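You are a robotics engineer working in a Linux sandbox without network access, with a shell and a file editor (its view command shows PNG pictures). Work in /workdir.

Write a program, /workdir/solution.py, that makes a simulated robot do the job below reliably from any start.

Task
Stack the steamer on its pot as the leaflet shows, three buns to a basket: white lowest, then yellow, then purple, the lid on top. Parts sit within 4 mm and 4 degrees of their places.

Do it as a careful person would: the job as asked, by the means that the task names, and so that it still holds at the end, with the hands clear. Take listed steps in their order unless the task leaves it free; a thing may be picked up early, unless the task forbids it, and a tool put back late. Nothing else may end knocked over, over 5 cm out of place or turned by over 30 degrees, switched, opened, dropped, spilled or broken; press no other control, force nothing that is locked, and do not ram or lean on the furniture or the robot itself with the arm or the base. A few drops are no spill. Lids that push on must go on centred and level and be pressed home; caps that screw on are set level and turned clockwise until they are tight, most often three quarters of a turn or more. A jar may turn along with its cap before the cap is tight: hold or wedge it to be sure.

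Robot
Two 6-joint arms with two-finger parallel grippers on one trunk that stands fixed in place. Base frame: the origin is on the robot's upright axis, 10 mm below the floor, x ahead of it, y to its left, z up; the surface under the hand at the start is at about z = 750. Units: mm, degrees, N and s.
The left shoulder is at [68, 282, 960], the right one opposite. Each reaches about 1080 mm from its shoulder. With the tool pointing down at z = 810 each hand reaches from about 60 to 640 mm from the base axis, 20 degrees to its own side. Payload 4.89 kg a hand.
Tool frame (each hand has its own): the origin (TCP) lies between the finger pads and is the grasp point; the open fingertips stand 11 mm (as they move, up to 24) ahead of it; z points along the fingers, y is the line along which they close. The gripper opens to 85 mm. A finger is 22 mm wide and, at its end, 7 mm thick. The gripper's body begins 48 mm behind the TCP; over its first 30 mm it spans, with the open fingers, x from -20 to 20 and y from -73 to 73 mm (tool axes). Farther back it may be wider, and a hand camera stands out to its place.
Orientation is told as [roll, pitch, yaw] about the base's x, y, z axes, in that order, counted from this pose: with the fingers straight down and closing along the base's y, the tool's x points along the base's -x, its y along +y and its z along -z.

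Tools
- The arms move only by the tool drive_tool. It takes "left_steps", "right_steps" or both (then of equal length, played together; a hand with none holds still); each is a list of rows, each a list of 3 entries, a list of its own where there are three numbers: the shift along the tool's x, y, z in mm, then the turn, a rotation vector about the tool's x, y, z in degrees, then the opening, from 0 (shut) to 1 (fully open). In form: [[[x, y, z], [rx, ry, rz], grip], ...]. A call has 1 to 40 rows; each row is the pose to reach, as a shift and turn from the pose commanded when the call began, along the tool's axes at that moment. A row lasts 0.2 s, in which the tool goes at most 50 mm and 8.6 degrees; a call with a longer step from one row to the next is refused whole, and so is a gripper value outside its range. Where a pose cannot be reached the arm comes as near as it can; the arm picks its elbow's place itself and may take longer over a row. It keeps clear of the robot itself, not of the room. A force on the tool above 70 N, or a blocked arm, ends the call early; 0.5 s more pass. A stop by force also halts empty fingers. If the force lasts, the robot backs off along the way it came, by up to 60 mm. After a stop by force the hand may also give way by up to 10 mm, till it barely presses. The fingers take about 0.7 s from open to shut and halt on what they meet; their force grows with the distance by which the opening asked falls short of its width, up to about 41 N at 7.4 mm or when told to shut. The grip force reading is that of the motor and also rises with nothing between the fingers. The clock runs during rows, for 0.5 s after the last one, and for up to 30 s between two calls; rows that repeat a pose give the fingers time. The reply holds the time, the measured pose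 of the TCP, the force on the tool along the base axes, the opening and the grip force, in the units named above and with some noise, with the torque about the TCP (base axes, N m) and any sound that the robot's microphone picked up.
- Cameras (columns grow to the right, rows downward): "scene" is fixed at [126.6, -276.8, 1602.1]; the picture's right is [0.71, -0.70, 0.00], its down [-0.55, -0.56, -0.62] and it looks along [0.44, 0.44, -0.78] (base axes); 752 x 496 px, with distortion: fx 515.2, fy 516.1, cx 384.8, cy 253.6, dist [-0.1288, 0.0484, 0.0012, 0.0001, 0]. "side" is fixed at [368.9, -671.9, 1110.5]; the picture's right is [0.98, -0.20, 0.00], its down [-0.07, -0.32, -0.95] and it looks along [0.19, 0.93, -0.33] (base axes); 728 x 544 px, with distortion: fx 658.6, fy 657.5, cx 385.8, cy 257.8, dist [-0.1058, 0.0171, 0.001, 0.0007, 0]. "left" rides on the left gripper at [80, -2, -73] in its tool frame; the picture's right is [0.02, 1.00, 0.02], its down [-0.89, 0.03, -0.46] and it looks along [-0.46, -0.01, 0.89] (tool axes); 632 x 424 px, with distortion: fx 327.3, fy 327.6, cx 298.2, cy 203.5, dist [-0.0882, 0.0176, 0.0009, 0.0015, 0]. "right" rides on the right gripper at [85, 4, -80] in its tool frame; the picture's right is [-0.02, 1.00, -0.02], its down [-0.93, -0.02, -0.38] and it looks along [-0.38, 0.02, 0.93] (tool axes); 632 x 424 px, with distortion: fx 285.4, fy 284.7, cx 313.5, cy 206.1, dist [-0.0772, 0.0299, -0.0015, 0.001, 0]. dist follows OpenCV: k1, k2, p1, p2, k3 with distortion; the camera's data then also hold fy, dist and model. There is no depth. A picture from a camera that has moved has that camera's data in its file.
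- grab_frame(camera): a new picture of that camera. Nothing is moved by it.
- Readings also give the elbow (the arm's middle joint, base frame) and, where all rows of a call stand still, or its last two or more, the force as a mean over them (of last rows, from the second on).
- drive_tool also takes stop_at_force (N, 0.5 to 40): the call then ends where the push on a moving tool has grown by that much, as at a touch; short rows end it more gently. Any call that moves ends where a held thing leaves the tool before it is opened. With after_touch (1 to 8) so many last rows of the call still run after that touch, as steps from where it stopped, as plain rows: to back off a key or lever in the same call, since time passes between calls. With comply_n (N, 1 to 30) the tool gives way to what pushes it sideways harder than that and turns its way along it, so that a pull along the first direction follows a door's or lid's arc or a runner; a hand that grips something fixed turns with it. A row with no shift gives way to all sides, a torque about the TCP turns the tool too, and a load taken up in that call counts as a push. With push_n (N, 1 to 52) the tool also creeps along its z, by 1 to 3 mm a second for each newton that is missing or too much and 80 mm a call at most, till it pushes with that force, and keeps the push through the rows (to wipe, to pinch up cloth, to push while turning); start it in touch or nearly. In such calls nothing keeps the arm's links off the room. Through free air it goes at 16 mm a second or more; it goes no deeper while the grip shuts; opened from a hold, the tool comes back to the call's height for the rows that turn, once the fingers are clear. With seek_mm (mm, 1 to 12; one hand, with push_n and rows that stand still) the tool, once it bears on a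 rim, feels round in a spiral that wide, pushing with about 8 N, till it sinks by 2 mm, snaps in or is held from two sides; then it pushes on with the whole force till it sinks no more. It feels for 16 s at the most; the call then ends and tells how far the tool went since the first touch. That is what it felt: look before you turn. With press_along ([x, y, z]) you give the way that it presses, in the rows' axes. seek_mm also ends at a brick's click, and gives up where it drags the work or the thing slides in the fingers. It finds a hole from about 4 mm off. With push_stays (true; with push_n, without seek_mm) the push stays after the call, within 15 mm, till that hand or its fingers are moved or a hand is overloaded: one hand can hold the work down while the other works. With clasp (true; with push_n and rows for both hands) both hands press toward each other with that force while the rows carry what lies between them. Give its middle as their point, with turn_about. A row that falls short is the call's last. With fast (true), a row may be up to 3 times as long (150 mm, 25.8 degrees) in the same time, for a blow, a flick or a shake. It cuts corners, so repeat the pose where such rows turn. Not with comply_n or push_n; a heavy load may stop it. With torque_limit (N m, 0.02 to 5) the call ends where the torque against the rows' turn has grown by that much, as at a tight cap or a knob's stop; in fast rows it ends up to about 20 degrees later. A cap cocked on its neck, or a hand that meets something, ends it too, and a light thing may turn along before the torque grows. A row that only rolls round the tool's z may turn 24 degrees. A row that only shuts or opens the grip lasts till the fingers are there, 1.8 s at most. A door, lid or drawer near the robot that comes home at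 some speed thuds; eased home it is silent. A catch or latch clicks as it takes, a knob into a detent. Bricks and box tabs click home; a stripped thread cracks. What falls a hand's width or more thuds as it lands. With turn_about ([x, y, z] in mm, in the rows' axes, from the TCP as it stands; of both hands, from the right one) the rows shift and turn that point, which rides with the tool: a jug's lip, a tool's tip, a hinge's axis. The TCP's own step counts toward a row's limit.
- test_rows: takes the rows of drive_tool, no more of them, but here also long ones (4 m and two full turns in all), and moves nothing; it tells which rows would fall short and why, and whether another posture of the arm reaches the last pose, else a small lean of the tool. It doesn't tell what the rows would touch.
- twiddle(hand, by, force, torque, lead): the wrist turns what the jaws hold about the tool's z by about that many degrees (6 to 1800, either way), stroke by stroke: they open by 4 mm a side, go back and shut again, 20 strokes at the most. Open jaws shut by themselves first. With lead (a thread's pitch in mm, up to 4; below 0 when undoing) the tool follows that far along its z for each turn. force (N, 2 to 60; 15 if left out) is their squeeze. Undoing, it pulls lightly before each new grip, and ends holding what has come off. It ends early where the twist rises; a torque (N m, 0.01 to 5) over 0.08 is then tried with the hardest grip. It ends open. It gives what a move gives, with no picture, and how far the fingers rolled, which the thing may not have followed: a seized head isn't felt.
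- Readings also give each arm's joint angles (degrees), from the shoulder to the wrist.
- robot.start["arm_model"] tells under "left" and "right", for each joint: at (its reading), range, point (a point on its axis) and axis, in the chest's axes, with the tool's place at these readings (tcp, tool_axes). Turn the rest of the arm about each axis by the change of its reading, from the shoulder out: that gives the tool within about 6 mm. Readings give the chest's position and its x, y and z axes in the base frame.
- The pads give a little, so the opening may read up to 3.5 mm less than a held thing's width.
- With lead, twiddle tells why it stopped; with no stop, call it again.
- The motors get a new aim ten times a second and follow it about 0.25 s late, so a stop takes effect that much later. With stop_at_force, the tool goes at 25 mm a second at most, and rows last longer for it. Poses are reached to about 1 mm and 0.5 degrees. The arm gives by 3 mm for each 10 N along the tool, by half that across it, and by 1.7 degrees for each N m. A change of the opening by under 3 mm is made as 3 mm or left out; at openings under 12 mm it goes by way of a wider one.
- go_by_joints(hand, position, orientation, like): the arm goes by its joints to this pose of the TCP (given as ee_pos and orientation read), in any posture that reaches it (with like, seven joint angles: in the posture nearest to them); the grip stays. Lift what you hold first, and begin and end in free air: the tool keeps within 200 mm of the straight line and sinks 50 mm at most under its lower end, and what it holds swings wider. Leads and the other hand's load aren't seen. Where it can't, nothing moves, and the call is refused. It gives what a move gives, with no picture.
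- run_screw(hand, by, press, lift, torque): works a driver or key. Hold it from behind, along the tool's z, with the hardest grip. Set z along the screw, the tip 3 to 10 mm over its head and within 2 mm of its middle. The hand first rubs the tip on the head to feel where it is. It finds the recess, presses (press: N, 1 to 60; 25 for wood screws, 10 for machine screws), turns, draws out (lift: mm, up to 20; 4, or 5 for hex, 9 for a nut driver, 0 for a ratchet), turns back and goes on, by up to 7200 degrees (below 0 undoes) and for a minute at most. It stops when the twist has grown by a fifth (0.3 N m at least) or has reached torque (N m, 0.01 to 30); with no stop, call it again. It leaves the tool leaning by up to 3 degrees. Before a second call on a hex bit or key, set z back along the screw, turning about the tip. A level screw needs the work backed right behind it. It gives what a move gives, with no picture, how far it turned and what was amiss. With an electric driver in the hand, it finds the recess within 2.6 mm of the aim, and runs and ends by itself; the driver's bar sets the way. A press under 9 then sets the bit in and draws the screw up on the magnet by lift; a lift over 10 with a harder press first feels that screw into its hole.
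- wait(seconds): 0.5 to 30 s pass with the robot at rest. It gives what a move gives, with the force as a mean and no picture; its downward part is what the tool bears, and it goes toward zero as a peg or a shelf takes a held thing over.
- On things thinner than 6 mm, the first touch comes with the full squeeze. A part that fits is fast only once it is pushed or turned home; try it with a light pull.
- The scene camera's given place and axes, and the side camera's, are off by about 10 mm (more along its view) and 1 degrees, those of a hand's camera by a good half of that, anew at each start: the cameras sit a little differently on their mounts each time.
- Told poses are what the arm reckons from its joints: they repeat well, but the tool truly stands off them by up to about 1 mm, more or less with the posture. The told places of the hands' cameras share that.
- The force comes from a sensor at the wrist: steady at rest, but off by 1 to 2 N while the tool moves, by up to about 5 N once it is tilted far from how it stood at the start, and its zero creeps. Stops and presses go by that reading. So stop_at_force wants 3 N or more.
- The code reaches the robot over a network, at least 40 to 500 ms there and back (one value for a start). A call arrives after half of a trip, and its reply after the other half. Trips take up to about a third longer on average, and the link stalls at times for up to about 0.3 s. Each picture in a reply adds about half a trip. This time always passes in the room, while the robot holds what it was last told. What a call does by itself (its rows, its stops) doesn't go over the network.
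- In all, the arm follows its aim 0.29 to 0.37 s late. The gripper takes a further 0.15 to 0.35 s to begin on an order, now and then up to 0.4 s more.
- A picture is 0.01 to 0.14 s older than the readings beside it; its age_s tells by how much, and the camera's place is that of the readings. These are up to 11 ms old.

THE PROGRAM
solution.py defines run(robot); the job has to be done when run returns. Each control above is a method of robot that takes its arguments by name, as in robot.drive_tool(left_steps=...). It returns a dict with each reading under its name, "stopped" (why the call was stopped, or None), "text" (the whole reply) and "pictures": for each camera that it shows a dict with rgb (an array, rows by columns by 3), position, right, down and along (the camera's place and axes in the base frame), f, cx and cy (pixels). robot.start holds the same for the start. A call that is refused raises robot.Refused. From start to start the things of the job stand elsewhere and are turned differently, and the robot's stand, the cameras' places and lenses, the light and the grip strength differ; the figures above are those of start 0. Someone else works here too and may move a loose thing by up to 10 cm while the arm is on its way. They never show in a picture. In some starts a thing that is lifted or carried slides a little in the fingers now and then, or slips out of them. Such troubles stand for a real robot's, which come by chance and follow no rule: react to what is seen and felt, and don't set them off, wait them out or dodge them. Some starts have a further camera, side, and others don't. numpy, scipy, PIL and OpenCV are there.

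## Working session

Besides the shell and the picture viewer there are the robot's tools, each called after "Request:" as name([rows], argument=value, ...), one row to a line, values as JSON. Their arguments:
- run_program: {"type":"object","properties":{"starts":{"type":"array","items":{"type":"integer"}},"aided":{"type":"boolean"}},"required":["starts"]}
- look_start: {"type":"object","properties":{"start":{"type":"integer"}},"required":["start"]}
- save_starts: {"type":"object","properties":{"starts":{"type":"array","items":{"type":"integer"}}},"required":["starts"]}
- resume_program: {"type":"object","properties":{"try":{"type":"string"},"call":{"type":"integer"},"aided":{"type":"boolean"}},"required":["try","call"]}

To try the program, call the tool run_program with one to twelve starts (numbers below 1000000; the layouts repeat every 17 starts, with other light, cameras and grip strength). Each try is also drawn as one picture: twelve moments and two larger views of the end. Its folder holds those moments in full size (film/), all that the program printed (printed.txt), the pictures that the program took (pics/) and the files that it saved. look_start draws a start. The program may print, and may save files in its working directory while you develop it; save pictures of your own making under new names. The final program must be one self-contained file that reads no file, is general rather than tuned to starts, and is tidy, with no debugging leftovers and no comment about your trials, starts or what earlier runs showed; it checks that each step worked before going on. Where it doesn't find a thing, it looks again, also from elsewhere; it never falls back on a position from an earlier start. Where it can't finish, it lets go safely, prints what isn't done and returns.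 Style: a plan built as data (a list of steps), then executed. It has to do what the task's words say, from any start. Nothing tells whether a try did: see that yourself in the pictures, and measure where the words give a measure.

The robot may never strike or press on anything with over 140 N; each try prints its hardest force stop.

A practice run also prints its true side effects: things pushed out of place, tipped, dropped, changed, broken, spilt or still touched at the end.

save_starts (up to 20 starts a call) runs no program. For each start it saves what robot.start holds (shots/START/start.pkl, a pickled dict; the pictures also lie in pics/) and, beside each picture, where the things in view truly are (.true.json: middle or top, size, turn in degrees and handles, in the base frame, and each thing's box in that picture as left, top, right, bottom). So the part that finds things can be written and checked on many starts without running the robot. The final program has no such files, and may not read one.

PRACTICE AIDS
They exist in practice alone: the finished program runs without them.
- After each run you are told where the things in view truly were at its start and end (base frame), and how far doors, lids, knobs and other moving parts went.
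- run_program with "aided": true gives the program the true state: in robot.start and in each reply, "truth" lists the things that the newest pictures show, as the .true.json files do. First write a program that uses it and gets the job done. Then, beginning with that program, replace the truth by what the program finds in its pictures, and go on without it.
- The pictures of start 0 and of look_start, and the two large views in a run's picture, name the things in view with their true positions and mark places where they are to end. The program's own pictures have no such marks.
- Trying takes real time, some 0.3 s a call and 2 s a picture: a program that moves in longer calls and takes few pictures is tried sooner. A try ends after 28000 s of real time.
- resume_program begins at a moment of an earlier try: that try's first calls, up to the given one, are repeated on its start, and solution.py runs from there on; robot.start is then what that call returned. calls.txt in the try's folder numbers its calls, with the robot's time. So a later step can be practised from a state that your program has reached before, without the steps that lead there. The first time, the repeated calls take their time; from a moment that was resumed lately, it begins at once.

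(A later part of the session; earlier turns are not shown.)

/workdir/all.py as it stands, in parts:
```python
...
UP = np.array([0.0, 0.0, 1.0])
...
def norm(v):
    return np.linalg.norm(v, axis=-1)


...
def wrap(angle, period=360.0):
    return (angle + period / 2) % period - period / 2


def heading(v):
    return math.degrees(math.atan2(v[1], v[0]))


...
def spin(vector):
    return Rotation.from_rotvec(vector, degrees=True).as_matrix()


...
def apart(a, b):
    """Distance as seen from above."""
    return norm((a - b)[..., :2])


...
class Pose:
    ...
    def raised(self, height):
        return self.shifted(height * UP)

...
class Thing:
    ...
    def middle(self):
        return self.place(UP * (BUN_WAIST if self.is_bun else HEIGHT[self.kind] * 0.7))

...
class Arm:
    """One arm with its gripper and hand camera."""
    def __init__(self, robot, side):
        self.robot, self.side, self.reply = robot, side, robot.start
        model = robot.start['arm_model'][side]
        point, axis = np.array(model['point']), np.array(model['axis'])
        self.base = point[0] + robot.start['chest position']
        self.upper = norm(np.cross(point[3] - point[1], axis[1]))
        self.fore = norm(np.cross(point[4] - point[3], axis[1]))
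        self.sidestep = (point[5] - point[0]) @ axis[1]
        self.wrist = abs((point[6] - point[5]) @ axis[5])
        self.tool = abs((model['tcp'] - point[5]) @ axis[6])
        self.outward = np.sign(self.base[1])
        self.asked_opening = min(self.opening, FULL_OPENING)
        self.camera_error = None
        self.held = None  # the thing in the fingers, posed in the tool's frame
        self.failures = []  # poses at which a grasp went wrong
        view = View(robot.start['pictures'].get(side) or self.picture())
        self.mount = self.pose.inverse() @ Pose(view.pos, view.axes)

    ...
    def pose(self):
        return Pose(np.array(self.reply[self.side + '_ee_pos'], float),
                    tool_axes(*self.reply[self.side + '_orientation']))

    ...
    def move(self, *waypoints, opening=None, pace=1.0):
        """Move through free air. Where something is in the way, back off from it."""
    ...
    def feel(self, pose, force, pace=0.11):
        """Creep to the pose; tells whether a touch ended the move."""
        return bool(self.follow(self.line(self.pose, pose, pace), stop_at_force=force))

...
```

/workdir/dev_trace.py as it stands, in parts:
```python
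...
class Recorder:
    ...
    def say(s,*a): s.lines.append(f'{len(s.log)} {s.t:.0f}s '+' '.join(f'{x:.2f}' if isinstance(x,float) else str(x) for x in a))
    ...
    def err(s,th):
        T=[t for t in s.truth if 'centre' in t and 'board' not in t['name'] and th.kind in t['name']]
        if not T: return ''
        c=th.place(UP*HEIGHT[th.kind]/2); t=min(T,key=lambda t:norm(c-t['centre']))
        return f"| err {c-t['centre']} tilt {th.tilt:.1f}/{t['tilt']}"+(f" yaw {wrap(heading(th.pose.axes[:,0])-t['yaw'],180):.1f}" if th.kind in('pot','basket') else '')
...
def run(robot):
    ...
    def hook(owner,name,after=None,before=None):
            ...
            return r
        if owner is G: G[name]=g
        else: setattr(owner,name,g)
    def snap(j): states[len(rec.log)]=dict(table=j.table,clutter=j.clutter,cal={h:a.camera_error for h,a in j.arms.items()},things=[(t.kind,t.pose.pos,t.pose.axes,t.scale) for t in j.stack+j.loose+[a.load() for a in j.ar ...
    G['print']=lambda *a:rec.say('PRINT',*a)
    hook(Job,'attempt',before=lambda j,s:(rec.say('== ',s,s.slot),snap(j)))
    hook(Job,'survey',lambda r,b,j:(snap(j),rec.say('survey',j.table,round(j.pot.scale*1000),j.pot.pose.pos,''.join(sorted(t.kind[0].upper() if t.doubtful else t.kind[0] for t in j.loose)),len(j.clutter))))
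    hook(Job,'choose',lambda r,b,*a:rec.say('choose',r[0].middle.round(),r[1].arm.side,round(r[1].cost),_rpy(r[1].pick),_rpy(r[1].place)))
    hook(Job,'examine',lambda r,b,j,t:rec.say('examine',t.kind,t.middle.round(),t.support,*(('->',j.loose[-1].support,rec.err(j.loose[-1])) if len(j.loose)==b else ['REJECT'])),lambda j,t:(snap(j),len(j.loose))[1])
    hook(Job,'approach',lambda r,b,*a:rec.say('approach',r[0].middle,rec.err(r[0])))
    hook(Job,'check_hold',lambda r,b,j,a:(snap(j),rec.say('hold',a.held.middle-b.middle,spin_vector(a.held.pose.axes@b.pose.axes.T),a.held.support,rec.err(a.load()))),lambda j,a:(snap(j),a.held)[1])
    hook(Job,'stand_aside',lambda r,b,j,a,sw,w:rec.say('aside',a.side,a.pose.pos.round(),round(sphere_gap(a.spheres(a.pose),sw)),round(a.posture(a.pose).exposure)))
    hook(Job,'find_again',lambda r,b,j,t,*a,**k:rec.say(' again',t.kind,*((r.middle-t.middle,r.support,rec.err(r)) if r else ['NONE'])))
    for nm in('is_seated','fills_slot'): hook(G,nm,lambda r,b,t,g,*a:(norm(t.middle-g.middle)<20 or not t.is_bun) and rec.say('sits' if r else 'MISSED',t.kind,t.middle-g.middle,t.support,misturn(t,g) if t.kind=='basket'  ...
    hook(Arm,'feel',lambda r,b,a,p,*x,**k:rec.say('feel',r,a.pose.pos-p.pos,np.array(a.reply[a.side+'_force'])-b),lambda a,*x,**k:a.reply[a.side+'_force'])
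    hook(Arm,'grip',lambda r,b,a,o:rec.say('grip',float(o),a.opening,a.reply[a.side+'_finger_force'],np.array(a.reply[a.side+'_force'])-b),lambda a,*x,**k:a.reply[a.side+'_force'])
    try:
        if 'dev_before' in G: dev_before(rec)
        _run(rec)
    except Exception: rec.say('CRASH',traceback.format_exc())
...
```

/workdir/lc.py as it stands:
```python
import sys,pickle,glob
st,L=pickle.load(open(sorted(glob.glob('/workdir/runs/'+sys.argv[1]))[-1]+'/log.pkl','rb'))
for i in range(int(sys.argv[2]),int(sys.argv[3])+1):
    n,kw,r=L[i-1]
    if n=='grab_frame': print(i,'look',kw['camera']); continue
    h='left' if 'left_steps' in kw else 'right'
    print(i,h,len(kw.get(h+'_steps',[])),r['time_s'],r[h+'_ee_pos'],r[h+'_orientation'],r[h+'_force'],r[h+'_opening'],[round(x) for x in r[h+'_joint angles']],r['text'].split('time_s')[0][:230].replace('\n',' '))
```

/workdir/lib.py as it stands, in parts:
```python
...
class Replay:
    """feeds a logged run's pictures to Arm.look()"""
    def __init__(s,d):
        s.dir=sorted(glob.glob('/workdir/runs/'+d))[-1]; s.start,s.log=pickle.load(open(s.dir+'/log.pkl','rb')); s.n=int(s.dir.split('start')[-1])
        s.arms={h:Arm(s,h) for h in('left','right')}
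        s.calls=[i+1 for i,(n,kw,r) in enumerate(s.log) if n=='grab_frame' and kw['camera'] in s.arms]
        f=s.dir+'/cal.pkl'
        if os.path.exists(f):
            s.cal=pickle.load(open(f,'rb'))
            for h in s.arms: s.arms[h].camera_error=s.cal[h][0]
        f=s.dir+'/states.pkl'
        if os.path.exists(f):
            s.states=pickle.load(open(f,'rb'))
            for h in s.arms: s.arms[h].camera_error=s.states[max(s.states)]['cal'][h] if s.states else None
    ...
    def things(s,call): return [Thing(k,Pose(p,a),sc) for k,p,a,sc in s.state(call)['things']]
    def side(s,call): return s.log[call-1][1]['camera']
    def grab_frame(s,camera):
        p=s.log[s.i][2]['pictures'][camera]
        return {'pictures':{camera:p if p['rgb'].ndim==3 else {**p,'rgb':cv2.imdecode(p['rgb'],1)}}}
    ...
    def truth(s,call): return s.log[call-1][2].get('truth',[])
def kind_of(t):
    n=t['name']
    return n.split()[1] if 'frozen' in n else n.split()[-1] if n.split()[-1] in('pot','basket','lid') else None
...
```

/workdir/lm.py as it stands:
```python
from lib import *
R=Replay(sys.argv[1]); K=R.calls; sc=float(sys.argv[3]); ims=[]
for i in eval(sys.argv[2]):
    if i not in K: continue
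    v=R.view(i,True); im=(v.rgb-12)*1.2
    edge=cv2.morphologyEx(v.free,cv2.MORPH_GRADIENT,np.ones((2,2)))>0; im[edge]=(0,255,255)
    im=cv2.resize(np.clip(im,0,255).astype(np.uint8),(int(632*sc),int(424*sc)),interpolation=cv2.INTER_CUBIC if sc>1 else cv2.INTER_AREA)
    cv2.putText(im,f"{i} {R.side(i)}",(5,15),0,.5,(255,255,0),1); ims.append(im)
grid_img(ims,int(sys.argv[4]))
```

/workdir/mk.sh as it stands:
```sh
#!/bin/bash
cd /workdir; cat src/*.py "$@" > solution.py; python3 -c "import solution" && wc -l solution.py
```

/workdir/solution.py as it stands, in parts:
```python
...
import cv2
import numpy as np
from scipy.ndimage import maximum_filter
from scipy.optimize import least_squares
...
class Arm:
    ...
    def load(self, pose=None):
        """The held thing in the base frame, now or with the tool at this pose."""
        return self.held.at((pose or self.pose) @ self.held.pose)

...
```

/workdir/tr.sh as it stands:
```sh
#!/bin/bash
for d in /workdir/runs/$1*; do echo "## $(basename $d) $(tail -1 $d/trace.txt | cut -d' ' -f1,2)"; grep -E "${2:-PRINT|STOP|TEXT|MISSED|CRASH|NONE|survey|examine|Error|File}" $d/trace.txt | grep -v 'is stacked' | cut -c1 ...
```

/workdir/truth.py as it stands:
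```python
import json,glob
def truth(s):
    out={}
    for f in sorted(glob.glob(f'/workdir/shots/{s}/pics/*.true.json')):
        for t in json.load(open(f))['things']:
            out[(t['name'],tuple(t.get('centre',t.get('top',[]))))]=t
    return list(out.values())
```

```bash
cd /workdir; ./tr.sh 019_start107 'PRINT|STOP|CRASH|survey|examine|Error|File' 130 22; ./tr.sh 019_start205 'PRINT|STOP|MISSED|CRASH|survey|examine|Error|File' 130 70 | grep -v ': dropped'; ./tr.sh 019_start114 'PRINT|STOP|MISSED|CRASH|survey|sits basket|Error|File' 130 70 | grep -v ': dropped'
```

```text
## 019_start107 772 1413s
54 91s survey 734.04 1080 [621.6 191.7 733.1] bbblpppwwwyyy 497
67 126s PRINT DROP basket 191 9
67 126s PRINT basket on tier 1: dropped
97 167s PRINT basket on tier 1: the stack was not seen
126 208s survey 734.04 1080 [621.7 191.9 732.7] Bbbblpppwwwyyy 486
160 290s PRINT DROP white 162 201
160 290s PRINT white bun in basket 1: dropped
189 327s survey 734.04 1080 [621.9 191.4 733.3] WWbblpppwyyy 557
221 403s examine white [ 593. -115.  765.] 0.91 -> 0.86 | err [-0.2 -0.9 -1. ] tilt 0.0/0
240 449s examine white [603. -70. 766.] 0.91 -> 0.86 | err [-0.2 -0.9 -1. ] tilt 0.0/0
260 502s examine white [600. -70. 763.] 0.88 -> 0.86 | err [-0.2 -0.9 -1. ] tilt 0.0/0
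269 523s PRINT DROP white 202 34
269 523s PRINT white bun in basket 1: dropped
298 558s survey 734.04 1080 [621.9 191.4 733.8] Wbblpppyyy 467
310 594s examine white [ 580. -166.  755.] 0.86 -> 0.81 | err [-0.9  1.8 -0.2] tilt 0.5/0 yaw 0.3
330 638s PRINT white bun in basket 1: the part was not seen
359 673s survey 734.04 1080 [621.9 191.4 733.3] bblpppyyy 547
363 690s PRINT white bun in basket 1: the part was not seen
393 729s survey 734.04 1080 [621.9 191.4 733.2] Wbblpppyyy 465
406 765s examine white [245. 569. 755.] 0.50 REJECT
406 765s PRINT white bun in basket 1: the part was not seen
436 807s survey 734.04 1080 [621.9 191.4 733.5] bblpppyyy 456
## 019_start205 781 1750s
54 100s survey 737.14 966 [668.4 145.6 738.2] bbblpppwwwyyy 468
67 135s PRINT DROP basket 162 72
97 180s survey 737.14 966 [668.4 145.3 738.2] bbblpppwwwyyy 440
132 267s PRINT DROP white 110 193
161 310s survey 737.14 966 [668.1 145.5 738.3] Wbblpppwwyyy 471
197 406s PRINT DROP white 186 56
226 446s survey 737.14 966 [668.1 145.5 738.3] PWWYbblppyy 555
239 486s examine white [ 781. -119.  758.] 0.91 -> 0.71 | err [ 5.2 -3.2  5.1] tilt 0.0/97
266 549s examine white [ 662. -208.  765.] 0.71 -> 0.74 | err [ 1.9  0.5 -0.9] tilt 0.0/15
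285 599s examine white [802. -90. 765.] 0.91 -> 0.74 | err [ 1.9  0.5 -0.9] tilt 0.0/15
304 650s examine white [799. -91. 761.] 0.90 -> 0.74 | err [ 1.9  0.5 -0.9] tilt 0.0/15
335 727s PRINT DROP basket 163 271
364 769s survey 737.14 966 [668.1 145.5 738.5] PYbblppyy 451
400 862s PRINT DROP yellow 235 26
429 905s survey 737.14 966 [668.1 145.5 738.3] PYblppy 521
443 945s examine yellow [618. 156. 890.] 0.54 -> 0.74 | err [ 1.9  0.5 -0.9] tilt 0.0/15
455 983s PRINT yellow bun in basket 2: the part is no longer where it was
484 1026s survey 737.14 966 [668.1 145.5 738.5] PYbblpp 476
521 1119s examine yellow [614. 158. 889.] 0.50 -> 0.74 | err [ 1.9  0.5 -0.9] tilt 0.0/15
540 1175s examine yellow [ 638. -237.  752.] 0.74 -> 0.62 | err [51.1 52.5 34.5] tilt 43.5/81
550 1210s PRINT yellow bun in basket 2: run.<locals>.<lambda>() got an unexpected keyword argument 'watching'
586 1280s survey 737.14 966 [672.3 154.  738.6] PPYYYbblp 455
622 1376s examine yellow [661.  97. 889.] 0.50 -> 0.54 | err [-155.8  -54.4   25.9] tilt 0.0/0
625 1386s PRINT yellow bun in basket 2: the part is no longer where it was
654 1427s survey 737.14 966 [672.3 154.  738.4] PPYYblp 557
667 1464s examine yellow [663.  96. 887.] 0.56 -> 0.79 | err [ 0.1 -0.3 -0.4] tilt 18.2/15
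686 1524s examine yellow [791.  -3. 757.] 0.99 -> 0.65 | err [25.8 31.2 40.1] tilt 38.5/151
696 1554s PRINT yellow bun in basket 2: run.<locals>.<lambda>() got an unexpected keyword argument 'watching'
730 1615s survey 737.14 966 [672.3 154.  738.3] PPYYYbblp 454
765 1706s examine yellow [705. 172. 889.] 0.67 -> 0.79 | err [ 0.1 -0.3 -0.4] tilt 18.2/15
781 1750s PRINT Not done: yellow bun in basket 2, yellow bun in basket 2, yellow bun in basket 2, basket on tier 3, purple bun in 
## 019_start114 855 1649s
54 88s survey 730.76 935 [607.4 204.6 733.1] bbblpppwwwyyy 496
67 121s PRINT DROP basket 193 76
96 158s survey 730.76 935 [607.  204.9 732.4] bbblpppwwwyyy 458
121 218s sits basket [-0.2  0.1  0.3] 0.83 0.15 | err [0.3 0.6 1.2] tilt 0.2/0 yaw 0.1
132 241s PRINT DROP white 184 26
161 277s survey 730.76 935 [607.6 204.5 732.3] PWbblppwwyyy 504
165 293s sits basket [ 0.   0.2 -0.8] 0.82 0.17 | err [0.2 0.3 1. ] tilt 0.1/0 yaw 0.1
186 334s sits basket [0.3 0.5 0.5] 0.84 0.11 | err [-0.8  0.5  1.7] tilt 0.3/0 yaw 0.0
195 353s PRINT DROP white 187 129
224 388s survey 730.76 935 [607.6 204.5 732.5] PWWbblppyyy 531
228 404s sits basket [ 0.2  0.3 -1.1] 0.85 0.19 | err [0.3 0.5 1. ] tilt 0.3/0 yaw 0.1
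256 463s sits basket [ 0.  -0.   0.3] 0.87 0.09 | err [-0.9  0.5  1.5] tilt 0.5/0 yaw -0.0
282 521s sits basket [-0.8  0.9 -0. ] 0.87 0.13 | err [-0.9  0.5  1.4] tilt 0.3/0 yaw 0.0
287 530s sits basket [ 1.1 -0.2 -0.1] 0.88 0.18 | err [0.3 0.4 1.3] tilt 0.2/0 yaw 0.1
295 546s PRINT DROP basket 160 224
324 582s survey 730.76 935 [607.6 204.5 732. ] Pbblppyyy 448
328 598s sits basket [ 0.4 -0.1  0. ] 0.83 0.17 | err [0.3 0.5 1.6] tilt 0.4/0 yaw 0.1
349 640s sits basket [-0.   0.9 -0.7] 0.80 -0.11 | err [0.4 0.4 0.5] tilt 0.4/0 yaw -0.2
359 663s PRINT DROP yellow 229 131
388 699s survey 730.76 935 [607.6 204.5 732. ] PYblppyy 526
392 716s sits basket [-0.   0.1 -0.3] 0.83 -0.09 | err [0.5 0.5 0.9] tilt 0.4/0 yaw -0.2
412 760s sits basket [-0.2  0.4  0.4] 0.85 -0.21 | err [-0.8  0.4  1.1] tilt 0.2/0 yaw -0.3
421 780s PRINT DROP yellow 216 171
450 816s survey 730.76 935 [607.6 204.5 731.9] PYYblpp 493
454 831s sits basket [ 0.3  0.3 -0.3] 0.80 -0.10 | err [0.5 0.6 0.8] tilt 0.2/0 yaw -0.2
483 895s sits basket [ 0.3  0.2 -0.5] 0.85 -0.08 | err [0.5 0.5 0.5] tilt 0.2/0 yaw -0.2
530 1012s sits basket [-1.   0.4  1.1] 0.85 -0.13 | err [-0.6  0.7  0.6] tilt 0.1/0 yaw -0.2
535 1020s sits basket [ 1.2 -0.2  0.1] 0.89 -0.08 | err [0.6 0.6 0.7] tilt 0.3/0 yaw -0.2
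556 1061s sits basket [ 0.6 -1.3 -0. ] 0.88 -0.16 | err [0.2 0.2 0.4] tilt 0.3/0 yaw -0.3
567 1084s PRINT DROP purple 284 118
596 1119s survey 730.76 935 [607.6 204.5 732. ] PPlp 442
600 1129s sits basket [ 0.  -0.1 -0.3] 0.88 -0.16 | err [0.1 0.2 0.5] tilt 0.3/0 yaw -0.3
605 1139s PRINT purple bun in basket 3: the fingers closed to 0 mm
635 1178s survey 730.76 935 [607.6 204.5 731.9] PPPl 548
639 1187s sits basket [ 0.1  0.1 -0.4] 0.88 -0.15 | err [0.3 0.5 0.4] tilt 0.3/0 yaw -0.2
667 1245s sits basket [0.1 0.6 0.1] 0.87 -0.28 | err [-1.   0.4  0.5] tilt 0.2/0 yaw -0.4
695 1310s sits basket [ 0.3  0.1 -0.3] 0.87 -0.14 | err [0.2 0.3 0.5] tilt 0.1/0 yaw -0.2
783 1533s sits basket [-0.4  0.2  0.8] 0.87 -0.19 | err [-0.7  0.5  0.1] tilt 0.2/0 yaw -0.3
788 1541s sits basket [ 0.8 -0.1  0. ] 0.89 -0.15 | err [0.2 0.5 0.2] tilt 0.6/0 yaw -0.2
797 1562s PRINT DROP lid 319 180
826 1596s survey 730.76 935 [607.6 204.5 732.2] l 435
830 1605s sits basket [ 0.2  0.  -0.5] 0.86 -0.17 | err [0.  0.3 0.5] tilt 0.1/0 yaw -0.3
```

```bash
cd /workdir && python3 - <<'E'
s=open('dev_trace.py').read()
import re
i=s.index("    hook(Job,'examine'"); j=s.index("\n",i)
s=s[:i]+"""    hook(Job,'examine',before=lambda j,t:(snap(j),rec.say('examine',t.kind,t.middle.round(),t.support)))
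    hook(Job,'adopt',before=lambda j,t:rec.say('examined',*((t.kind,t.middle.round(),t.support,rec.err(t)) if t else ['REJECT'])))"""+s[j:]
s=s.replace("lambda r,b,j,a,sw,w:","lambda r,b,j,a,sw,*w,**k:")
open('dev_trace.py','w').write(s)
E
awk '$1>=826' runs/019_start114/trace.txt | cut -c1-150; echo;  awk '$1>=429 && $1<=560' runs/019_start205/trace.txt | grep -v 'again basket'| cut -c1-150
```

```text
826 1596s  again lid NONE
826 1596s  again basket [-0.2 -0.2  0.8] 0.76 | err [-0.1  0.3  1. ] tilt 0.1/0 yaw -0.2
826 1596s survey 730.76 935 [607.6 204.5 732.2] l 435
830 1605s  again basket [ 0.2  0.  -0.5] 0.86 | err [0.  0.3 0.5] tilt 0.1/0 yaw -0.3
830 1605s sits basket [ 0.2  0.  -0.5] 0.86 -0.17 | err [0.  0.3 0.5] tilt 0.1/0 yaw -0.3
830 1605s sits purple [-0.6 -0.7 -0. ] 0.94  | err [0.1 0.8 0.5] tilt 0.0/0
830 1605s sits purple [-0.4 -0.3  2.4] 0.91  | err [-0.8  0.4  2.9] tilt 0.0/0
830 1605s sits purple [-0.4  1.   1.9] 0.90  | err [-0.7  0.7  2.4] tilt 0.0/0
830 1605s ==  lid on tier 4 0.00
830 1605s choose [558. 408. 776.] left 31 [  0.  40. -30.] [ 0. 40. -7.]
832 1609s  again lid [0.  0.1 0.3] 0.87 | err [0.3 0.1 1.6] tilt 0.3/0
832 1609s approach [558.2 408.2 776.1] | err [0.3 0.1 1.6] tilt 0.3/0
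834 1614s feel False [ 0.3 -0.1  0.1] [0.  0.3 0.4]
835 1616s grip 0.00 26.10 29.00 [ 0.  -0.1 -0.1]
837 1622s aside right [ 680.  -70. 1050.] 181 0
839 1627s hold [-0.1  0.4 -0.2] [0.1 0.2 0.1] 0.76 | err [0.2 0.6 1.2] tilt 0.5/1
840 1627s  again basket [ 0.5 -0.1 -0.2] 0.69 | err [0.6 0.2 0.3] tilt 0.2/0 yaw -0.1
842 1630s feel False [0.2 0.2 0.3] [ 0.3  0.1 -0.3]
843 1630s hold [ 0.2  0.4 -0.1] [ 0.  -0.1  0. ] 0.76 | err [-0.3  1.   1.8] tilt 0.2/0
845 1635s feel True [0.  0.1 9.8] [-0.4 -0.1  2.1]
846 1637s grip 52.10 52.50 0.10 [ 0.8  0.  -1.6]
851 1643s  again lid [-0.8  0.3  0.3] 0.91 | err [0.3 0.6 0.6] tilt 0.2/0
851 1643s sits lid [-0.8  0.3  0.3] 0.91  | err [0.3 0.6 0.6] tilt 0.2/0
852 1645s grip 85.00 85.10 0.00 [-0.2  0.3  0.6]
854 1648s grip 85.00 85.10 0.00 [0.1 0.  0.4]
855 1649s PRINT The steamer is stacked.

429 905s survey 737.14 966 [668.1 145.5 738.3] PYblppy 521
433 922s sits basket [-0.2  0.2  0.6] 0.78 0.77 | err [-0.3 -0.2  0.7] tilt 0.1/0 yaw -0.2
433 922s ==  yellow bun in basket 2 150
434 926s aside left [ 740.  421. 1057.] 68 44
443 945s examine yellow [618. 156. 890.] 0.54 -> 0.74 | err [ 1.9  0.5 -0.9] tilt 0.0/15
443 945s choose [619. 155. 888.] right 249 [ 0.  0. 75.] [ 0.  0. 45.]
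445 952s  again yellow [0.5 0.7 0.3] 0.83 | err [ 0.7 -2.6 -0.4] tilt 100.3/108
445 952s approach [619.2 155.8 888.3] | err [ 0.7 -2.6 -0.4] tilt 100.3/108
447 957s feel False [ 0.  -0.2  0.6] [0.1 0.  0.4]
448 963s grip 0.00 43.30 24.70 [-2.7 -1.1  0.2]
451 973s feel True [ 0.7 -0.2 10.4] [ 0.6 -0.1  1. ]
452 975s grip 48.00 48.50 0.00 [-0.1  0.5  0.1]
453 977s ==  yellow bun in basket 2 150
453 977s choose [798.   5. 757.] right 32 [ -0.  20. -60.] [   0.   20. -126.]
455 983s  again yellow NONE
455 983s PRINT yellow bun in basket 2: the part is no longer where it was
456 986s grip 63.50 63.60 0.10 [ 0.2 -0.2 -0.5]
458 990s grip 85.00 85.10 0.10 [-0.2  0.9  0.6]
476 1016s aside right [ 740. -210. 1058.] 214 0
484 1026s survey 737.14 966 [668.1 145.5 738.5] PYbblpp 476
488 1049s sits basket [-0.   0.7  0.4] 0.83 0.29 | err [ 0.  -0.   1.5] tilt 0.2/0 yaw 0.4
488 1049s sits white [-0.2 -0.3  0.5] 0.91  | err [0.3 0.3 2. ] tilt 0.0/0
488 1049s sits white [ 0.6 -0.4 -0.9] 0.90  | err [ 0.1 -0.3  0.6] tilt 0.0/0
488 1049s sits white [ 0.6 -0.5  0.4] 0.87  | err [-0.2 -0.3  1.9] tilt 0.0/0
488 1049s ==  basket on tier 2 0.00
488 1049s choose [732. -27. 798.] left 0 [  7.  -7. -30.] [-0. -0. -6.]
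489 1052s aside right [ 740. -350. 1058.] 119 21
491 1055s approach [731.2 -26.8 799.4] | err [-1.   0.6  2. ] tilt 9.2/9 yaw 0.2
493 1060s feel False [ 0.4 -0.1  0.5] [ 0.4 -0.2  0. ]
494 1062s grip 0.00 11.10 25.00 [ 0.5 -0.3  0.2]
496 1068s aside right [ 740. -210. 1057.] 58 19
498 1072s hold [ 0.1 -0.4  0. ] [-0.4  0.  -0.1] 0.92 | err [-0.4 -0.4  1.7] tilt 0.8/1 yaw -0.1
501 1077s feel False [-0.2  0.4  0.2] [-0.1 -0.3  0. ]
502 1077s hold [-0.1  0.2 -0.4] [-0.1 -0.  -0. ] 0.94 | err [-0.4 -0.1  1.4] tilt 0.2/0 yaw 0.3
504 1082s feel True [-0.3 -0.3  9.8] [0.2 0.8 1. ]
505 1085s grip 35.10 35.50 0.00 [ 0.2 -0.3  0.2]
510 1092s sits basket [-2.1 -0.1  0.5] 0.78 0.18 | err [-0.1 -0.1  1.2] tilt 0.4/0 yaw 0.2
510 1092s ==  yellow bun in basket 2 150
511 1096s aside left [ 740.  420. 1057.] 66 44
521 1119s examine yellow [614. 158. 889.] 0.50 -> 0.74 | err [ 1.9  0.5 -0.9] tilt 0.0/15
521 1119s choose [615. 157. 888.] right 167 [  0.   0. 105.] [  0.  60. -60.]
523 1124s  again yellow [ 0.7 -0.5  0. ] 0.60 | err [-0.4 -2.6 -0.2] tilt 99.2/103
523 1124s approach [615.5 156.5 888.4] | err [-0.4 -2.6 -0.2] tilt 99.2/103
525 1130s feel False [-0.1 -0.1  0.3] [-0.1 -0.1 -0.1]
526 1136s grip 0.00 40.00 25.00 [ 0.5 -0.7  2.6]
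530 1151s feel True [ 0.1  0.5 36.3] [ 0.  -0.2  2.3]
531 1153s grip 47.60 48.50 0.10 [ 0.   0.  -1.5]
532 1156s ==  yellow bun in basket 2 150
540 1175s examine yellow [ 638. -237.  752.] 0.74 -> 0.62 | err [51.1 52.5 34.5] tilt 43.5/81
540 1175s choose [ 637. -237.  753.] left 32 [ 15. -10. -34.] [ -0. -20.  54.]
541 1183s aside right [ 741. -491. 1056.] 69 67
543 1188s  again yellow [-0.  -0.4  0.3] 0.76 | err [ 1.1 -0.5 -0.3] tilt 18.1/15
543 1188s approach [ 637.1 -237.3  753. ] | err [ 1.1 -0.5 -0.3] tilt 18.1/15
545 1193s feel False [-0.2 -0.1 -0.3] [-0.1  0.5  0. ]
546 1195s grip 0.00 39.60 24.10 [0.2 0.1 0.4]
549 1205s hold [ 0.5 -0.1 -0.2] [-0. -0.  0.] 0.79 | err [0.7 0.5 0.7] tilt 0.3/4
550 1210s PRINT yellow bun in basket 2: run.<locals>.<lambda>() got an unexpected keyword argument 'watching'
551 1212s grip 85.00 85.10 0.00 [0.3 0.4 0.2]
553 1218s aside right [ 741. -420. 1057.] 80 44
555 1229s feel False [0.7 0.3 0.3] [ 0.6  0.2 -0.5]
556 1232s feel True [ 0.   0.2 24.9] [-0.4 -0.8  0.9]
557 1234s grip 47.60 47.70 0.10 [ 0.4  0.5 -0.9]
559 1238s grip 55.70 55.50 0.10 [ 0.  -0.3  0.6]
```

```bash
cd /workdir && cat > t37.py <<'E'
from lib import *
R=Replay(sys.argv[1]); last=None
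for c in R.calls:
    if c<min(R.states): continue
    p=R.things(c)[0]; T=sorted([t for t in R.truth(c) if kind_of(t) in('pot','basket') and apart(np.array(t['centre']),p.middle)<60],key=lambda t:t['centre'][2])
    row=(round(heading(p.pose.axes[:,0])%180,1),[(t['centre'][2],t['yaw']%180) for t in T[-1:]])
    if row!=last and T: print(c,row); last=row
E
python3 t37.py 019_start114 | tail -40
```

```text
54 (98.6, [(767.0, 98.0)])
58 (97.9, [(767.0, 98.0)])
96 (98.5, [(767.0, 98.0)])
100 (97.9, [(767.0, 98.0)])
109 (97.9, [(901.0, 97.0)])
113 (97.9, [(841.0, 98.0)])
119 (97.9, [(824.0, 98.0)])
337 (97.9, [(944.0, 98.0)])
341 (97.9, [(887.0, 98.0)])
347 (97.9, [(873.0, 98.0)])
544 (97.9, [(992.0, 98.0)])
548 (97.9, [(936.0, 98.0)])
554 (97.9, [(922.0, 98.0)])
849 (97.9, [(922.0, 103.0)])
```

```bash
cd /workdir && python3 lc.py 019_start114 842 855 | cut -c1-200; python3 - <<'E'
from lib import *
R=Replay('019_start114')
for c in (840,843,849,851): print(c,[(t['name'][-6:],t['centre'],t['yaw'],t['tilt']) for t in R.truth(c) if kind_of(t) in('pot','basket','lid')])
for i in (844,845,846,847): print(i,R.log[i-1][2]['left_torque'],R.log[i-1][2]['stopped'])
E
python3 lm.py 019_start114 '[840,843,849,851]' .5 2
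```

```text
842 left 6 1630.4 [617.7, 203.0, 1014.6] [-0.4, 40.0, -7.4] [0.3, -0.8, 0.1] 26.1 [8, 40, 0, 54, 53, 89, 0] 
843 look left
844 left 3 1631.9 [618.3, 202.1, 1012.3] [0.2, 40.2, -7.1] [0.1, -0.9, 0.1] 26.1 [8, 40, 0, 54, 53, 89, 1] 
845 left 17 1634.9 [617.6, 202.5, 1000.8] [-0.2, 40.2, -7.4] [-0.3, -1.0, 2.2] 26.1 [8, 40, 0, 55, 55, 89, 0] 
846 left 3 1636.9 [617.7, 202.6, 1000.6] [-0.3, 40.3, -7.0] [0.5, -1.0, 0.6] 52.5 [8, 40, 0, 55, 55, 89, 1] 
847 left 6 1638.8 [617.3, 202.3, 1055.5] [-0.3, 40.3, -7.0] [-0.3, -0.9, 0.1] 52.5 [8, 40, 0, 48, 47, 89, 1] 
848 left 8 1641.2 [639.2, 223.0, 1097.8] [-11.8, 11.9, -8.4] [-0.1, -1.0, -0.1] 85.1 [2, 21, 0, 70, 78, 80, -6] 
849 look left
850 left 6 1643.2 [634.8, 178.7, 1097.9] [11.8, 11.9, -8.4] [0.3, 0.6, -0.3] 85.1 [14, 25, 0, 64, 76, 100, 6] 
851 look left
852 right 3 1644.8 [680.3, -70.1, 1050.5] [0.5, -32.8, 104.4] [-0.2, 0.5, 2.1] 85.1 [8, 27, 0, 74, 96, 58, -98] 
853 right 3 1646.1 [680.1, -70.1, 1060.5] [0.5, -32.8, 104.4] [-0.5, 0.1, 1.3] 85.1 [8, 27, 0, 73, 95, 58, -98] 
854 left 3 1647.5 [634.8, 178.7, 1097.9] [11.8, 11.9, -8.4] [0.4, 0.6, 0.1] 85.1 [14, 25, 0, 64, 76, 100, 6] 
855 left 3 1648.8 [634.8, 178.7, 1098.0] [11.8, 11.9, -8.4] [0.4, 0.5, 0.1] 85.1 [14, 25, 0, 64, 76, 100, 6] 
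840 [('er pot', [607.0, 204.0, 767.0], -82.0, 0), ('basket', [608.0, 204.0, 922.0], 98.0, 0), ('basket', [607.0, 204.0, 824.0], -82.0, 0), ('basket', [607.0, 205.0, 873.0], 98.0, 0), ('er lid', [607.0, 204.0, 1023.0], -51.0, 1)]
843 [('er pot', [607.0, 204.0, 767.0], -82.0, 0), ('basket', [608.0, 204.0, 922.0], 98.0, 0), ('basket', [607.0, 204.0, 824.0], -82.0, 0), ('basket', [607.0, 205.0, 873.0], 98.0, 0), ('er lid', [608.0, 204.0, 982.0], -51.0, 0)]
849 [('er pot', [607.0, 205.0, 767.0], -81.0, 0), ('basket', [606.0, 205.0, 922.0], 103.0, 0), ('basket', [606.0, 205.0, 824.0], -81.0, 0), ('basket', [605.0, 205.0, 873.0], 101.0, 0), ('er lid', [607.0, 204.0, 969.0], -40.0, 0)]
851 [('er pot', [607.0, 205.0, 767.0], -81.0, 0), ('basket', [606.0, 205.0, 922.0], 103.0, 0), ('basket', [606.0, 205.0, 824.0], -81.0, 0), ('basket', [605.0, 205.0, 873.0], 101.0, 0), ('er lid', [607.0, 204.0, 969.0], -40.0, 0)]
844 [0.01, -0.13, -0.1] None
845 [-0.04, -0.07, -0.16] stopped in row 12 (left hand): the force on the tool changed by as much as was asked; the commanded pose now lies on the row's line, as far along as the tool got
846 [0.0, -0.04, -0.14] None
847 [0.0, -0.07, -0.15] None
```

```bash
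cd /workdir && cat > t38.py <<'E'
from lib import *
for d in sorted(glob.glob('runs/01[4589]*')):
    R=Replay(d[5:]); out=[]
    L=open(d+'/trace.txt').read().split('\n'); hold=None
    for l in L:
        if ' hold ' in l: hold=int(l.split()[0])
        if ' == ' in l: hold=None
        if hold and ('sits basket' in l or 'sits lid' in l or 'MISSED basket' in l):
            c=int(l.split()[0]); th=R.things(hold)[-1]
            if not th.is_bun:
                a,b=[min([t for t in R.truth(k) if kind_of(t)==th.kind],key=lambda t:norm(th.middle-UP*20-t['centre'])) for k in(hold,c)]
                out.append(f"{th.kind[0]}{wrap(b['yaw']-a['yaw']):.0f}/{norm((np.array(b['centre'])-a['centre'])[:2]):.0f}")
            hold=None
    print(d[5:],*out)
E
python3 t38.py; ls runs/019_start114/film; tail -12 runs/019_start114/calls.txt | cut -c1-200
```

```text
014_start104 b-1/1 b0/1 b0/1 l5/1
014_start105 b1/1 b-1/1 b-1/1 l0/1
014_start111 b0/1 b0/1 b0/1 l0/1
014_start113 b0/1 b0/1 b0/1 l0/1
014_start117 b0/0 b0/2 b0/1 l0/1
014_start118 b-1/1 b0/1 b1/1 l0/0
015_start103 b0/1 b0/1 b-1/1 l0/1
015_start107 b0/1 b0/1 b0/0
015_start108
015_start114 b0/0 b0/1 b-1/0 l0/1
018_start208 b0/1 b0/1 b0/1 b0/1 l0/1
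018_start209 b0/1 b-1/0 b1/1 l-5/1
018_start210 b-1/1 b0/0 b0/0 b0/1 l0/1
018_start211 b0/1 b0/1 b0/0 l0/1
018_start212 b0/1 b-1/2 b0/1 l5/1
018_start214 b0/1 b0/1 b0/2 l0/0
018_start217 b1/0 b0/1 b1/1 l0/1
019_start107 b0/2
019_start108 b0/1 b1/1 b0/1 l0/1
019_start114 b0/1 b0/1 b0/0 l11/1
019_start205 b1/2 b0/1 b0/1 b1/2 b0/1
019_start213 b0/1 b-1/2 b0/1 l0/0
00_0s.png
01_39s.png
02_106s.png
03_154s.png
04_237s.png
05_384s.png
06_534s.png
07_839s.png
08_980s.png
09_1148s.png
10_1417s.png
11_1649s.png
844 1631.9 s drive_tool
845 1634.9 s drive_tool
846 1636.9 s drive_tool
847 1638.8 s drive_tool
848 1641.2 s drive_tool
849 1641.2 s grab_frame
850 1643.2 s drive_tool
851 1643.3 s grab_frame
852 1644.8 s drive_tool
853 1646.1 s drive_tool
854 1647.5 s drive_tool
855 1648.8 s drive_tool
```

View /workdir/v/m.png

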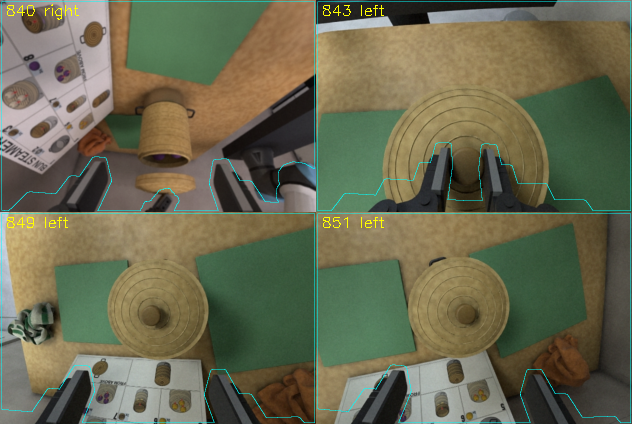

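```bash
cd /workdir && cat > t39.py <<'E'
from lib import *
for d in sorted(glob.glob('runs/01[4589]*')):
    R=Replay(d[5:]); L=open(d+'/trace.txt').read().split('\n')
    if not any('sits lid' in l for l in L): continue
    h=int([l for l in L if ' hold ' in l][-1].split()[0]); side='left' if 'left_steps' in R.log[h][1] else 'right'
    lid=lambda c:[t for t in R.truth(c) if kind_of(t)=='lid'][0]
    r=[R.log[h+i][2] for i in range(5)]
    print(d[9:],h,f"{wrap(lid(R.calls[-1])['yaw']-lid(h)['yaw']):.0f}",side[0],round(r[0][side+'_orientation'][1]),r[0][side+'_finger_force'],'dT',*[np.array(x[side+'_torque'])-r[0][side+'_torque'] for x in r[1:3]],'dF',np.array(r[1][side+'_force'])-r[0][side+'_force'],'dR',np.array(r[1][side+'_orientation'])-R.log[h-2][2][side+'_orientation'])
E
python3 t39.py
```

```text
start104 312 5 l -38 40.4 dT [-0.03 -0.07 -0.04] [-0.03 -0.02 -0.03] dF [-0.4  0.1  0.6] dR [ 0.1 -0.5  0. ]
start105 373 0 l 0 20.9 dT [ 0.07 -0.02 -0.04] [ 0.05 -0.01 -0.01] dF [-0.1 -0.4  0.9] dR [-0.2 -0.2  0.1]
start111 455 0 l -15 31.1 dT [0.01 0.01 0.  ] [-0.04 -0.04 -0.02] dF [0.  0.3 1.5] dR [ 0.2 -0.1  0. ]
start113 341 0 l -30 24.2 dT [0.02 0.03 0.  ] [-0.02  0.09  0.01] dF [0.6 0.  1.8] dR [-0.2 -0.1  0.1]
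start117 385 0 l -1 24.0 dT [ 0.18 -0.05  0.01] [ 0.12 -0.06  0.  ] dF [-0.4 -1.2  1.3] dR [-0.3  0.5  0. ]
start118 626 0 l -30 42.0 dT [-0.07  0.06 -0.03] [-0.02 -0.02 -0.03] dF [0.5 0.1 1.3] dR [ 0.1 -0.6 -0.1]
start103 836 0 l 0 22.0 dT [-0.21  0.01  0.03] [-0.12  0.02 -0.01] dF [0.1 0.9 0.1] dR [ 0.5 -0.3  0. ]
start114 965 0 l 0 28.7 dT [-0.07 -0.04  0.02] [ 0.02 -0.05  0.  ] dF [-0.2  0.1  1.1] dR [ 0.3 -0.1  0. ]
start208 426 0 l -55 37.0 dT [ 0.13 -0.07  0.09] [0.03 0.03 0.04] dF [ 0.1 -1.   1.8] dR [0.  0.3 0. ]
start209 332 -5 l 15 33.7 dT [-0.01  0.05  0.01] [-0.04  0.08  0.01] dF [ 0.3  0.  -0.4] dR [ 0.3 -0.3  0. ]
start210 403 0 l 16 24.4 dT [-0.02 -0.07  0.01] [-0.06 -0.04  0.02] dF [0.  0.2 2. ] dR [-0.1 -0.1 -0.1]
start211 334 0 l 0 30.7 dT [-0.03  0.08  0.01] [-0.02  0.03  0.01] dF [ 0.3 -0.1  1.6] dR [0.1 0.4 0. ]
start212 353 5 l 1 35.6 dT [ 0.08 -0.11 -0.02] [ 0.08 -0.05  0.  ] dF [-0.7 -1.1 -0.3] dR [-0.1  0.7 -0.1]
start214 531 0 l 30 36.8 dT [-0.08  0.09  0.03] [-0.04  0.09  0.04] dF [0.5 0.7 1.1] dR [-0.9  0.2 -0.5]
start217 356 0 l 0 44.7 dT [ 0.09  0.01 -0.01] [0.06 0.   0.02] dF [ 0.1 -0.5  1.2] dR [0. 0. 0.]
start108 1000 0 l 16 34.9 dT [-0.09 -0.07  0.03] [-0.07 -0.05  0.01] dF [-0.1  0.3  1.8] dR [-0.5 -0.2 -0.1]
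start114 843 11 l 40 29.0 dT [-0.05  0.06 -0.06] [-0.01  0.09 -0.04] dF [-0.4 -0.1  2.1] dR [0.2 0.2 0. ]
start213 848 0 l -13 38.3 dT [ 0.05 -0.08  0.04] [-0.04 -0.06  0.02] dF [-0.4  0.8  2.2] dR [ 0.1 -0.5 -0.1]
```

```bash
cd /workdir && cat > mkres.py <<'E'
import pickle,sys,glob
st,L=pickle.load(open(glob.glob('/workdir/runs/'+sys.argv[1])[0]+'/log.pkl','rb')); a,b=int(sys.argv[2]),int(sys.argv[3])
calls=[(n,kw) for n,kw,r in L[a:b] if n=='drive_tool']
open('/workdir/solution.py','w').write('import numpy as np\nCALLS='+repr(calls)+'''
def show(robot,tag):
    T=robot.grab_frame(camera='right')['truth']
    print(tag,[(t['name'][-3:],t['centre'],t['yaw'],t['tilt']) for t in sorted([t for t in T if 'bamboo' in t['name']],key=lambda t:-t['centre'][2])[:2]])
def run(robot):
    show(robot,'start')
    for i,(n,kw) in enumerate(CALLS):
        r=robot.drive_tool(**kw); show(robot,(i,r['left_force'],r['left_opening']))
''')
E
python3 mkres.py 018_start212 353 360
```

```text
(no output)
```

Request:
resume_program(try="018_start212", call=353, aided=true)

```text
start 212: the program ran to its end; ended at 823 s after 13 calls; force stops 0; side effects: none; picture: runs/020_start212/film.png
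truly, at the start (base frame, mm): steamer pot middle [687.0, 87.0, 782.0], turned -113.0 degrees; bamboo steamer basket middle [682.0, 314.0, 780.0], turned -100.0 degrees; frozen white bun middle [519.0, -67.0, 762.0], turned 63.0 degrees; frozen white bun middle [549.0, -219.0, 766.0], turned -88.0 degrees; frozen white bun middle [517.0, -169.0, 766.0], turned 64.0 degrees; bamboo steamer basket middle [678.0, 499.0, 780.0], turned -53.0 degrees; frozen yellow bun middle [712.0, -228.0, 766.0], turned -88.0 degrees; frozen yellow bun middle [766.0, -142.0, 766.0], turned 48.0 degrees; frozen yellow bun middle [629.0, -253.0, 766.0], turned 34.0 degrees; bamboo steamer basket middle [847.0, 269.0, 780.0], turned -35.0 degrees; frozen purple bun middle [640.0, -186.0, 766.0], turned -104.0 degrees; frozen purple bun middle [613.0, -42.0, 766.0], turned -42.0 degrees; frozen purple bun middle [766.0, -65.0, 766.0], turned 80.0 degrees; bamboo steamer lid middle [872.0, 455.0, 778.0], turned 121.0 degrees; green bun board middle [648.0, -152.0, 745.0], turned -103.0 degrees; tea towel middle [664.0, -399.0, 766.0], its own corners [[652.0, -319.0, 742.0], [596.0, -385.0, 753.0], [706.0, -464.0, 764.0], [654.0, -452.0, 810.0]], 15% lying open
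truly, at the end (base frame, mm): steamer pot middle [687.0, 87.0, 782.0], turned -113.0 degrees; bamboo steamer basket middle [685.0, 87.0, 847.0], turned -113.0 degrees; frozen white bun middle [716.0, 108.0, 847.0], turned 61.0 degrees; frozen white bun middle [689.0, 49.0, 847.0], turned -52.0 degrees; frozen white bun middle [651.0, 102.0, 847.0], turned -50.0 degrees; bamboo steamer basket middle [686.0, 85.0, 956.0], turned -112.0 degrees; frozen yellow bun middle [651.0, 101.0, 901.0], turned -112.0 degrees; frozen yellow bun middle [716.0, 110.0, 901.0], turned 70.0 degrees; frozen yellow bun middle [690.0, 49.0, 901.0], turned 70.0 degrees; bamboo steamer basket middle [685.0, 87.0, 901.0], turned -115.0 degrees; frozen purple bun middle [691.0, 50.0, 956.0], turned -23.0 degrees; frozen purple bun middle [718.0, 110.0, 956.0], turned -37.0 degrees; frozen purple bun middle [652.0, 102.0, 956.0], turned 87.0 degrees; bamboo steamer lid middle [688.0, 86.0, 1009.0], turned 87.0 degrees; bun steamer leaflet middle [945.0, -79.0, 874.0], turned -103.0 degrees; green bun board middle [648.0, -152.0, 745.0], turned -103.0 degrees
start [('lid', [687.0, 87.0, 1022.0], 82.0, 0), ('ket', [687.0, 86.0, 956.0], -113.0, 0)]
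(0, [-0.2, -0.1, -1.4], 29.3) [('lid', [687.0, 87.0, 1020.0], 82.0, 1), ('ket', [687.0, 86.0, 956.0], -113.0, 0)]
(1, [-0.2, -0.5, 0.4], 29.3) [('lid', [688.0, 86.0, 1012.0], 87.0, 1), ('ket', [686.0, 85.0, 956.0], -112.0, 0)]
(2, [-0.1, -0.2, -0.5], 55.7) [('lid', [688.0, 86.0, 1009.0], 87.0, 0), ('ket', [686.0, 85.0, 956.0], -112.0, 0)]
(3, [-0.8, -0.1, -1.3], 55.7) [('lid', [688.0, 86.0, 1009.0], 87.0, 0), ('ket', [686.0, 85.0, 956.0], -112.0, 0)]
(4, [-1.0, -0.5, -0.9], 85.3) [('lid', [688.0, 86.0, 1009.0], 87.0, 0), ('ket', [686.0, 85.0, 956.0], -112.0, 0)]
(5, [-0.7, -0.2, 0.7], 85.3) [('lid', [688.0, 86.0, 1009.0], 87.0, 0), ('ket', [686.0, 85.0, 956.0], -112.0, 0)]
```

```bash
cd /workdir && cat > t40.py <<'E'
from lib import *
for d in sorted(glob.glob('runs/01[4589]*')):
    R=Replay(d[5:]); L=open(d+'/trace.txt').read().split('\n')
    if not any('sits lid' in l for l in L): continue
    h=int([l for l in L if ' hold ' in l][-1].split()[0])
    top=lambda c,k:max([t for t in R.truth(c) if kind_of(t)==k],key=lambda t:t['centre'][2])
    w=[c for c in R.calls if c<h][-1]; e=R.calls[-1]
    P=[np.array(R.log[i][2]['left_ee_pos']) for i in (h-2,h,h+1)]
    a,b=top(h,'lid'),top(w,'basket'); a2,b2=top(e,'lid'),top(e,'basket')
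    rel=a['yaw']-b['yaw']
    print(d[9:],f"{wrap(a2['yaw']-a['yaw']):3.0f} rel {rel%360:4.0f} m15 {wrap(rel,15):4.1f} m22 {wrap(rel,22.5):5.1f} m18 {wrap(rel,18):4.1f}",'off',(a['centre']+P[2]-P[0]-b['centre'])[:2],'above seat',round((a['centre']+P[2]-P[0]-a2['centre'])[2],1),'basket moved',np.array(b2['centre'])-b['centre'])
E
python3 t40.py
```

```text
start104   5 rel   87 m15 -3.0 m22  -3.0 m18 -3.0 off [-1.3  0.1] above seat -0.9 basket moved [-2.  2.  0.]
start105   0 rel  260 m15  5.0 m22 -10.0 m18  8.0 off [0.6 0.5] above seat -0.1 basket moved [0. 0. 0.]
start111   0 rel  297 m15 -3.0 m22   4.5 m18 -9.0 off [-0.2  0.4] above seat -0.4 basket moved [0. 0. 0.]
start113   0 rel  136 m15  1.0 m22   1.0 m18 -8.0 off [-0.5 -0.1] above seat 0.4 basket moved [0. 0. 0.]
start117   0 rel  353 m15 -7.0 m22  -7.0 m18 -7.0 off [1.5 2.3] above seat 0.2 basket moved [0. 1. 0.]
start118   0 rel  271 m15  1.0 m22   1.0 m18  1.0 off [1.7 0.4] above seat -0.2 basket moved [2. 0. 0.]
start103   0 rel  296 m15 -4.0 m22   3.5 m18  8.0 off [1.4 0.8] above seat -0.1 basket moved [1. 0. 0.]
start114   0 rel  327 m15 -3.0 m22 -10.5 m18  3.0 off [ 0.6 -0.3] above seat -0.5 basket moved [0. 0. 0.]
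start208   0 rel   24 m15 -6.0 m22   1.5 m18  6.0 off [-0.4 -0.2] above seat 0.0 basket moved [0. 0. 0.]
start209  -5 rel  165 m15  0.0 m22   7.5 m18  3.0 off [ 0.2 -0.4] above seat -1.1 basket moved [2. 1. 0.]
start210   0 rel   35 m15  5.0 m22 -10.0 m18 -1.0 off [1.  0.6] above seat -0.1 basket moved [0. 0. 0.]
start211   0 rel  308 m15 -7.0 m22  -7.0 m18  2.0 off [-0.7 -0.9] above seat -0.4 basket moved [0. 0. 0.]
start212   5 rel  195 m15  0.0 m22  -7.5 m18 -3.0 off [0.8 0.3] above seat -1.3 basket moved [ 2. -1.  0.]
start214   0 rel  342 m15 -3.0 m22   4.5 m18  0.0 off [0.6 0.8] above seat -0.7 basket moved [0. 0. 0.]
start217   0 rel  334 m15  4.0 m22  -3.5 m18 -8.0 off [ 0.5 -0.6] above seat 0.0 basket moved [0. 0. 0.]
start108   0 rel   35 m15  5.0 m22 -10.0 m18 -1.0 off [0.3 0.4] above seat 0.5 basket moved [0. 0. 0.]
start114  11 rel  211 m15  1.0 m22   8.5 m18 -5.0 off [-0.1 -0.5] above seat -0.8 basket moved [-2.  1.  0.]
start213   0 rel  342 m15 -3.0 m22   4.5 m18  0.0 off [ 0.1 -0.2] above seat -0.8 basket moved [0. 0. 0.]
```

```bash
cd /workdir && cat > dev_lid.py <<'E'

def run(robot):
    import pickle
    if 'arm_model' not in robot.start: robot.start.update(MODEL)
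    a=Arm(robot,'left'); a.asked_opening=0.0
    def T():
        t=sorted([t for t in robot.grab_frame(camera='right')['truth'] if 'bamboo' in t['name']],key=lambda t:-t['centre'][2])
        return np.array([t[k]['centre']+[t[k]['yaw']] for k in (0,1)])
    top=a.pose; out=[]
    for k in range(COUNT):
        s=T(); top=Pose(top.pos+np.r_[(s[1]-s[0])[:2]*.6,0],spin(UP*STEP*(k>0))@top.axes)
        a.move(top.raised(-4),pace=.3); s=T()
        a.feel(top.raised(-22),4.0,pace=0.03); e=T()
        out.append(f"rel {(s[0,3]-s[1,3])%360:.0f} lid {(e-s)[0,3]:.0f} z {e[0,2]-e[1,2]:.0f} b {(e-s)[1,[0,1,3]].astype(int)}")
        a.move(top,pace=.3)
    open('trace.txt','w').write('\n'.join(out))
COUNT,STEP=44,-1.2
E
python3 - <<'E'
import pickle
st,L=pickle.load(open('/workdir/runs/018_start212/log.pkl','rb'))
open('/workdir/dev_model.py','w').write('\nMODEL='+repr({k:st[k] for k in('arm_model','chest position')})+'\n')
E
./mk.sh dev_lid.py dev_model.py
```

```text
1589 solution.py
```

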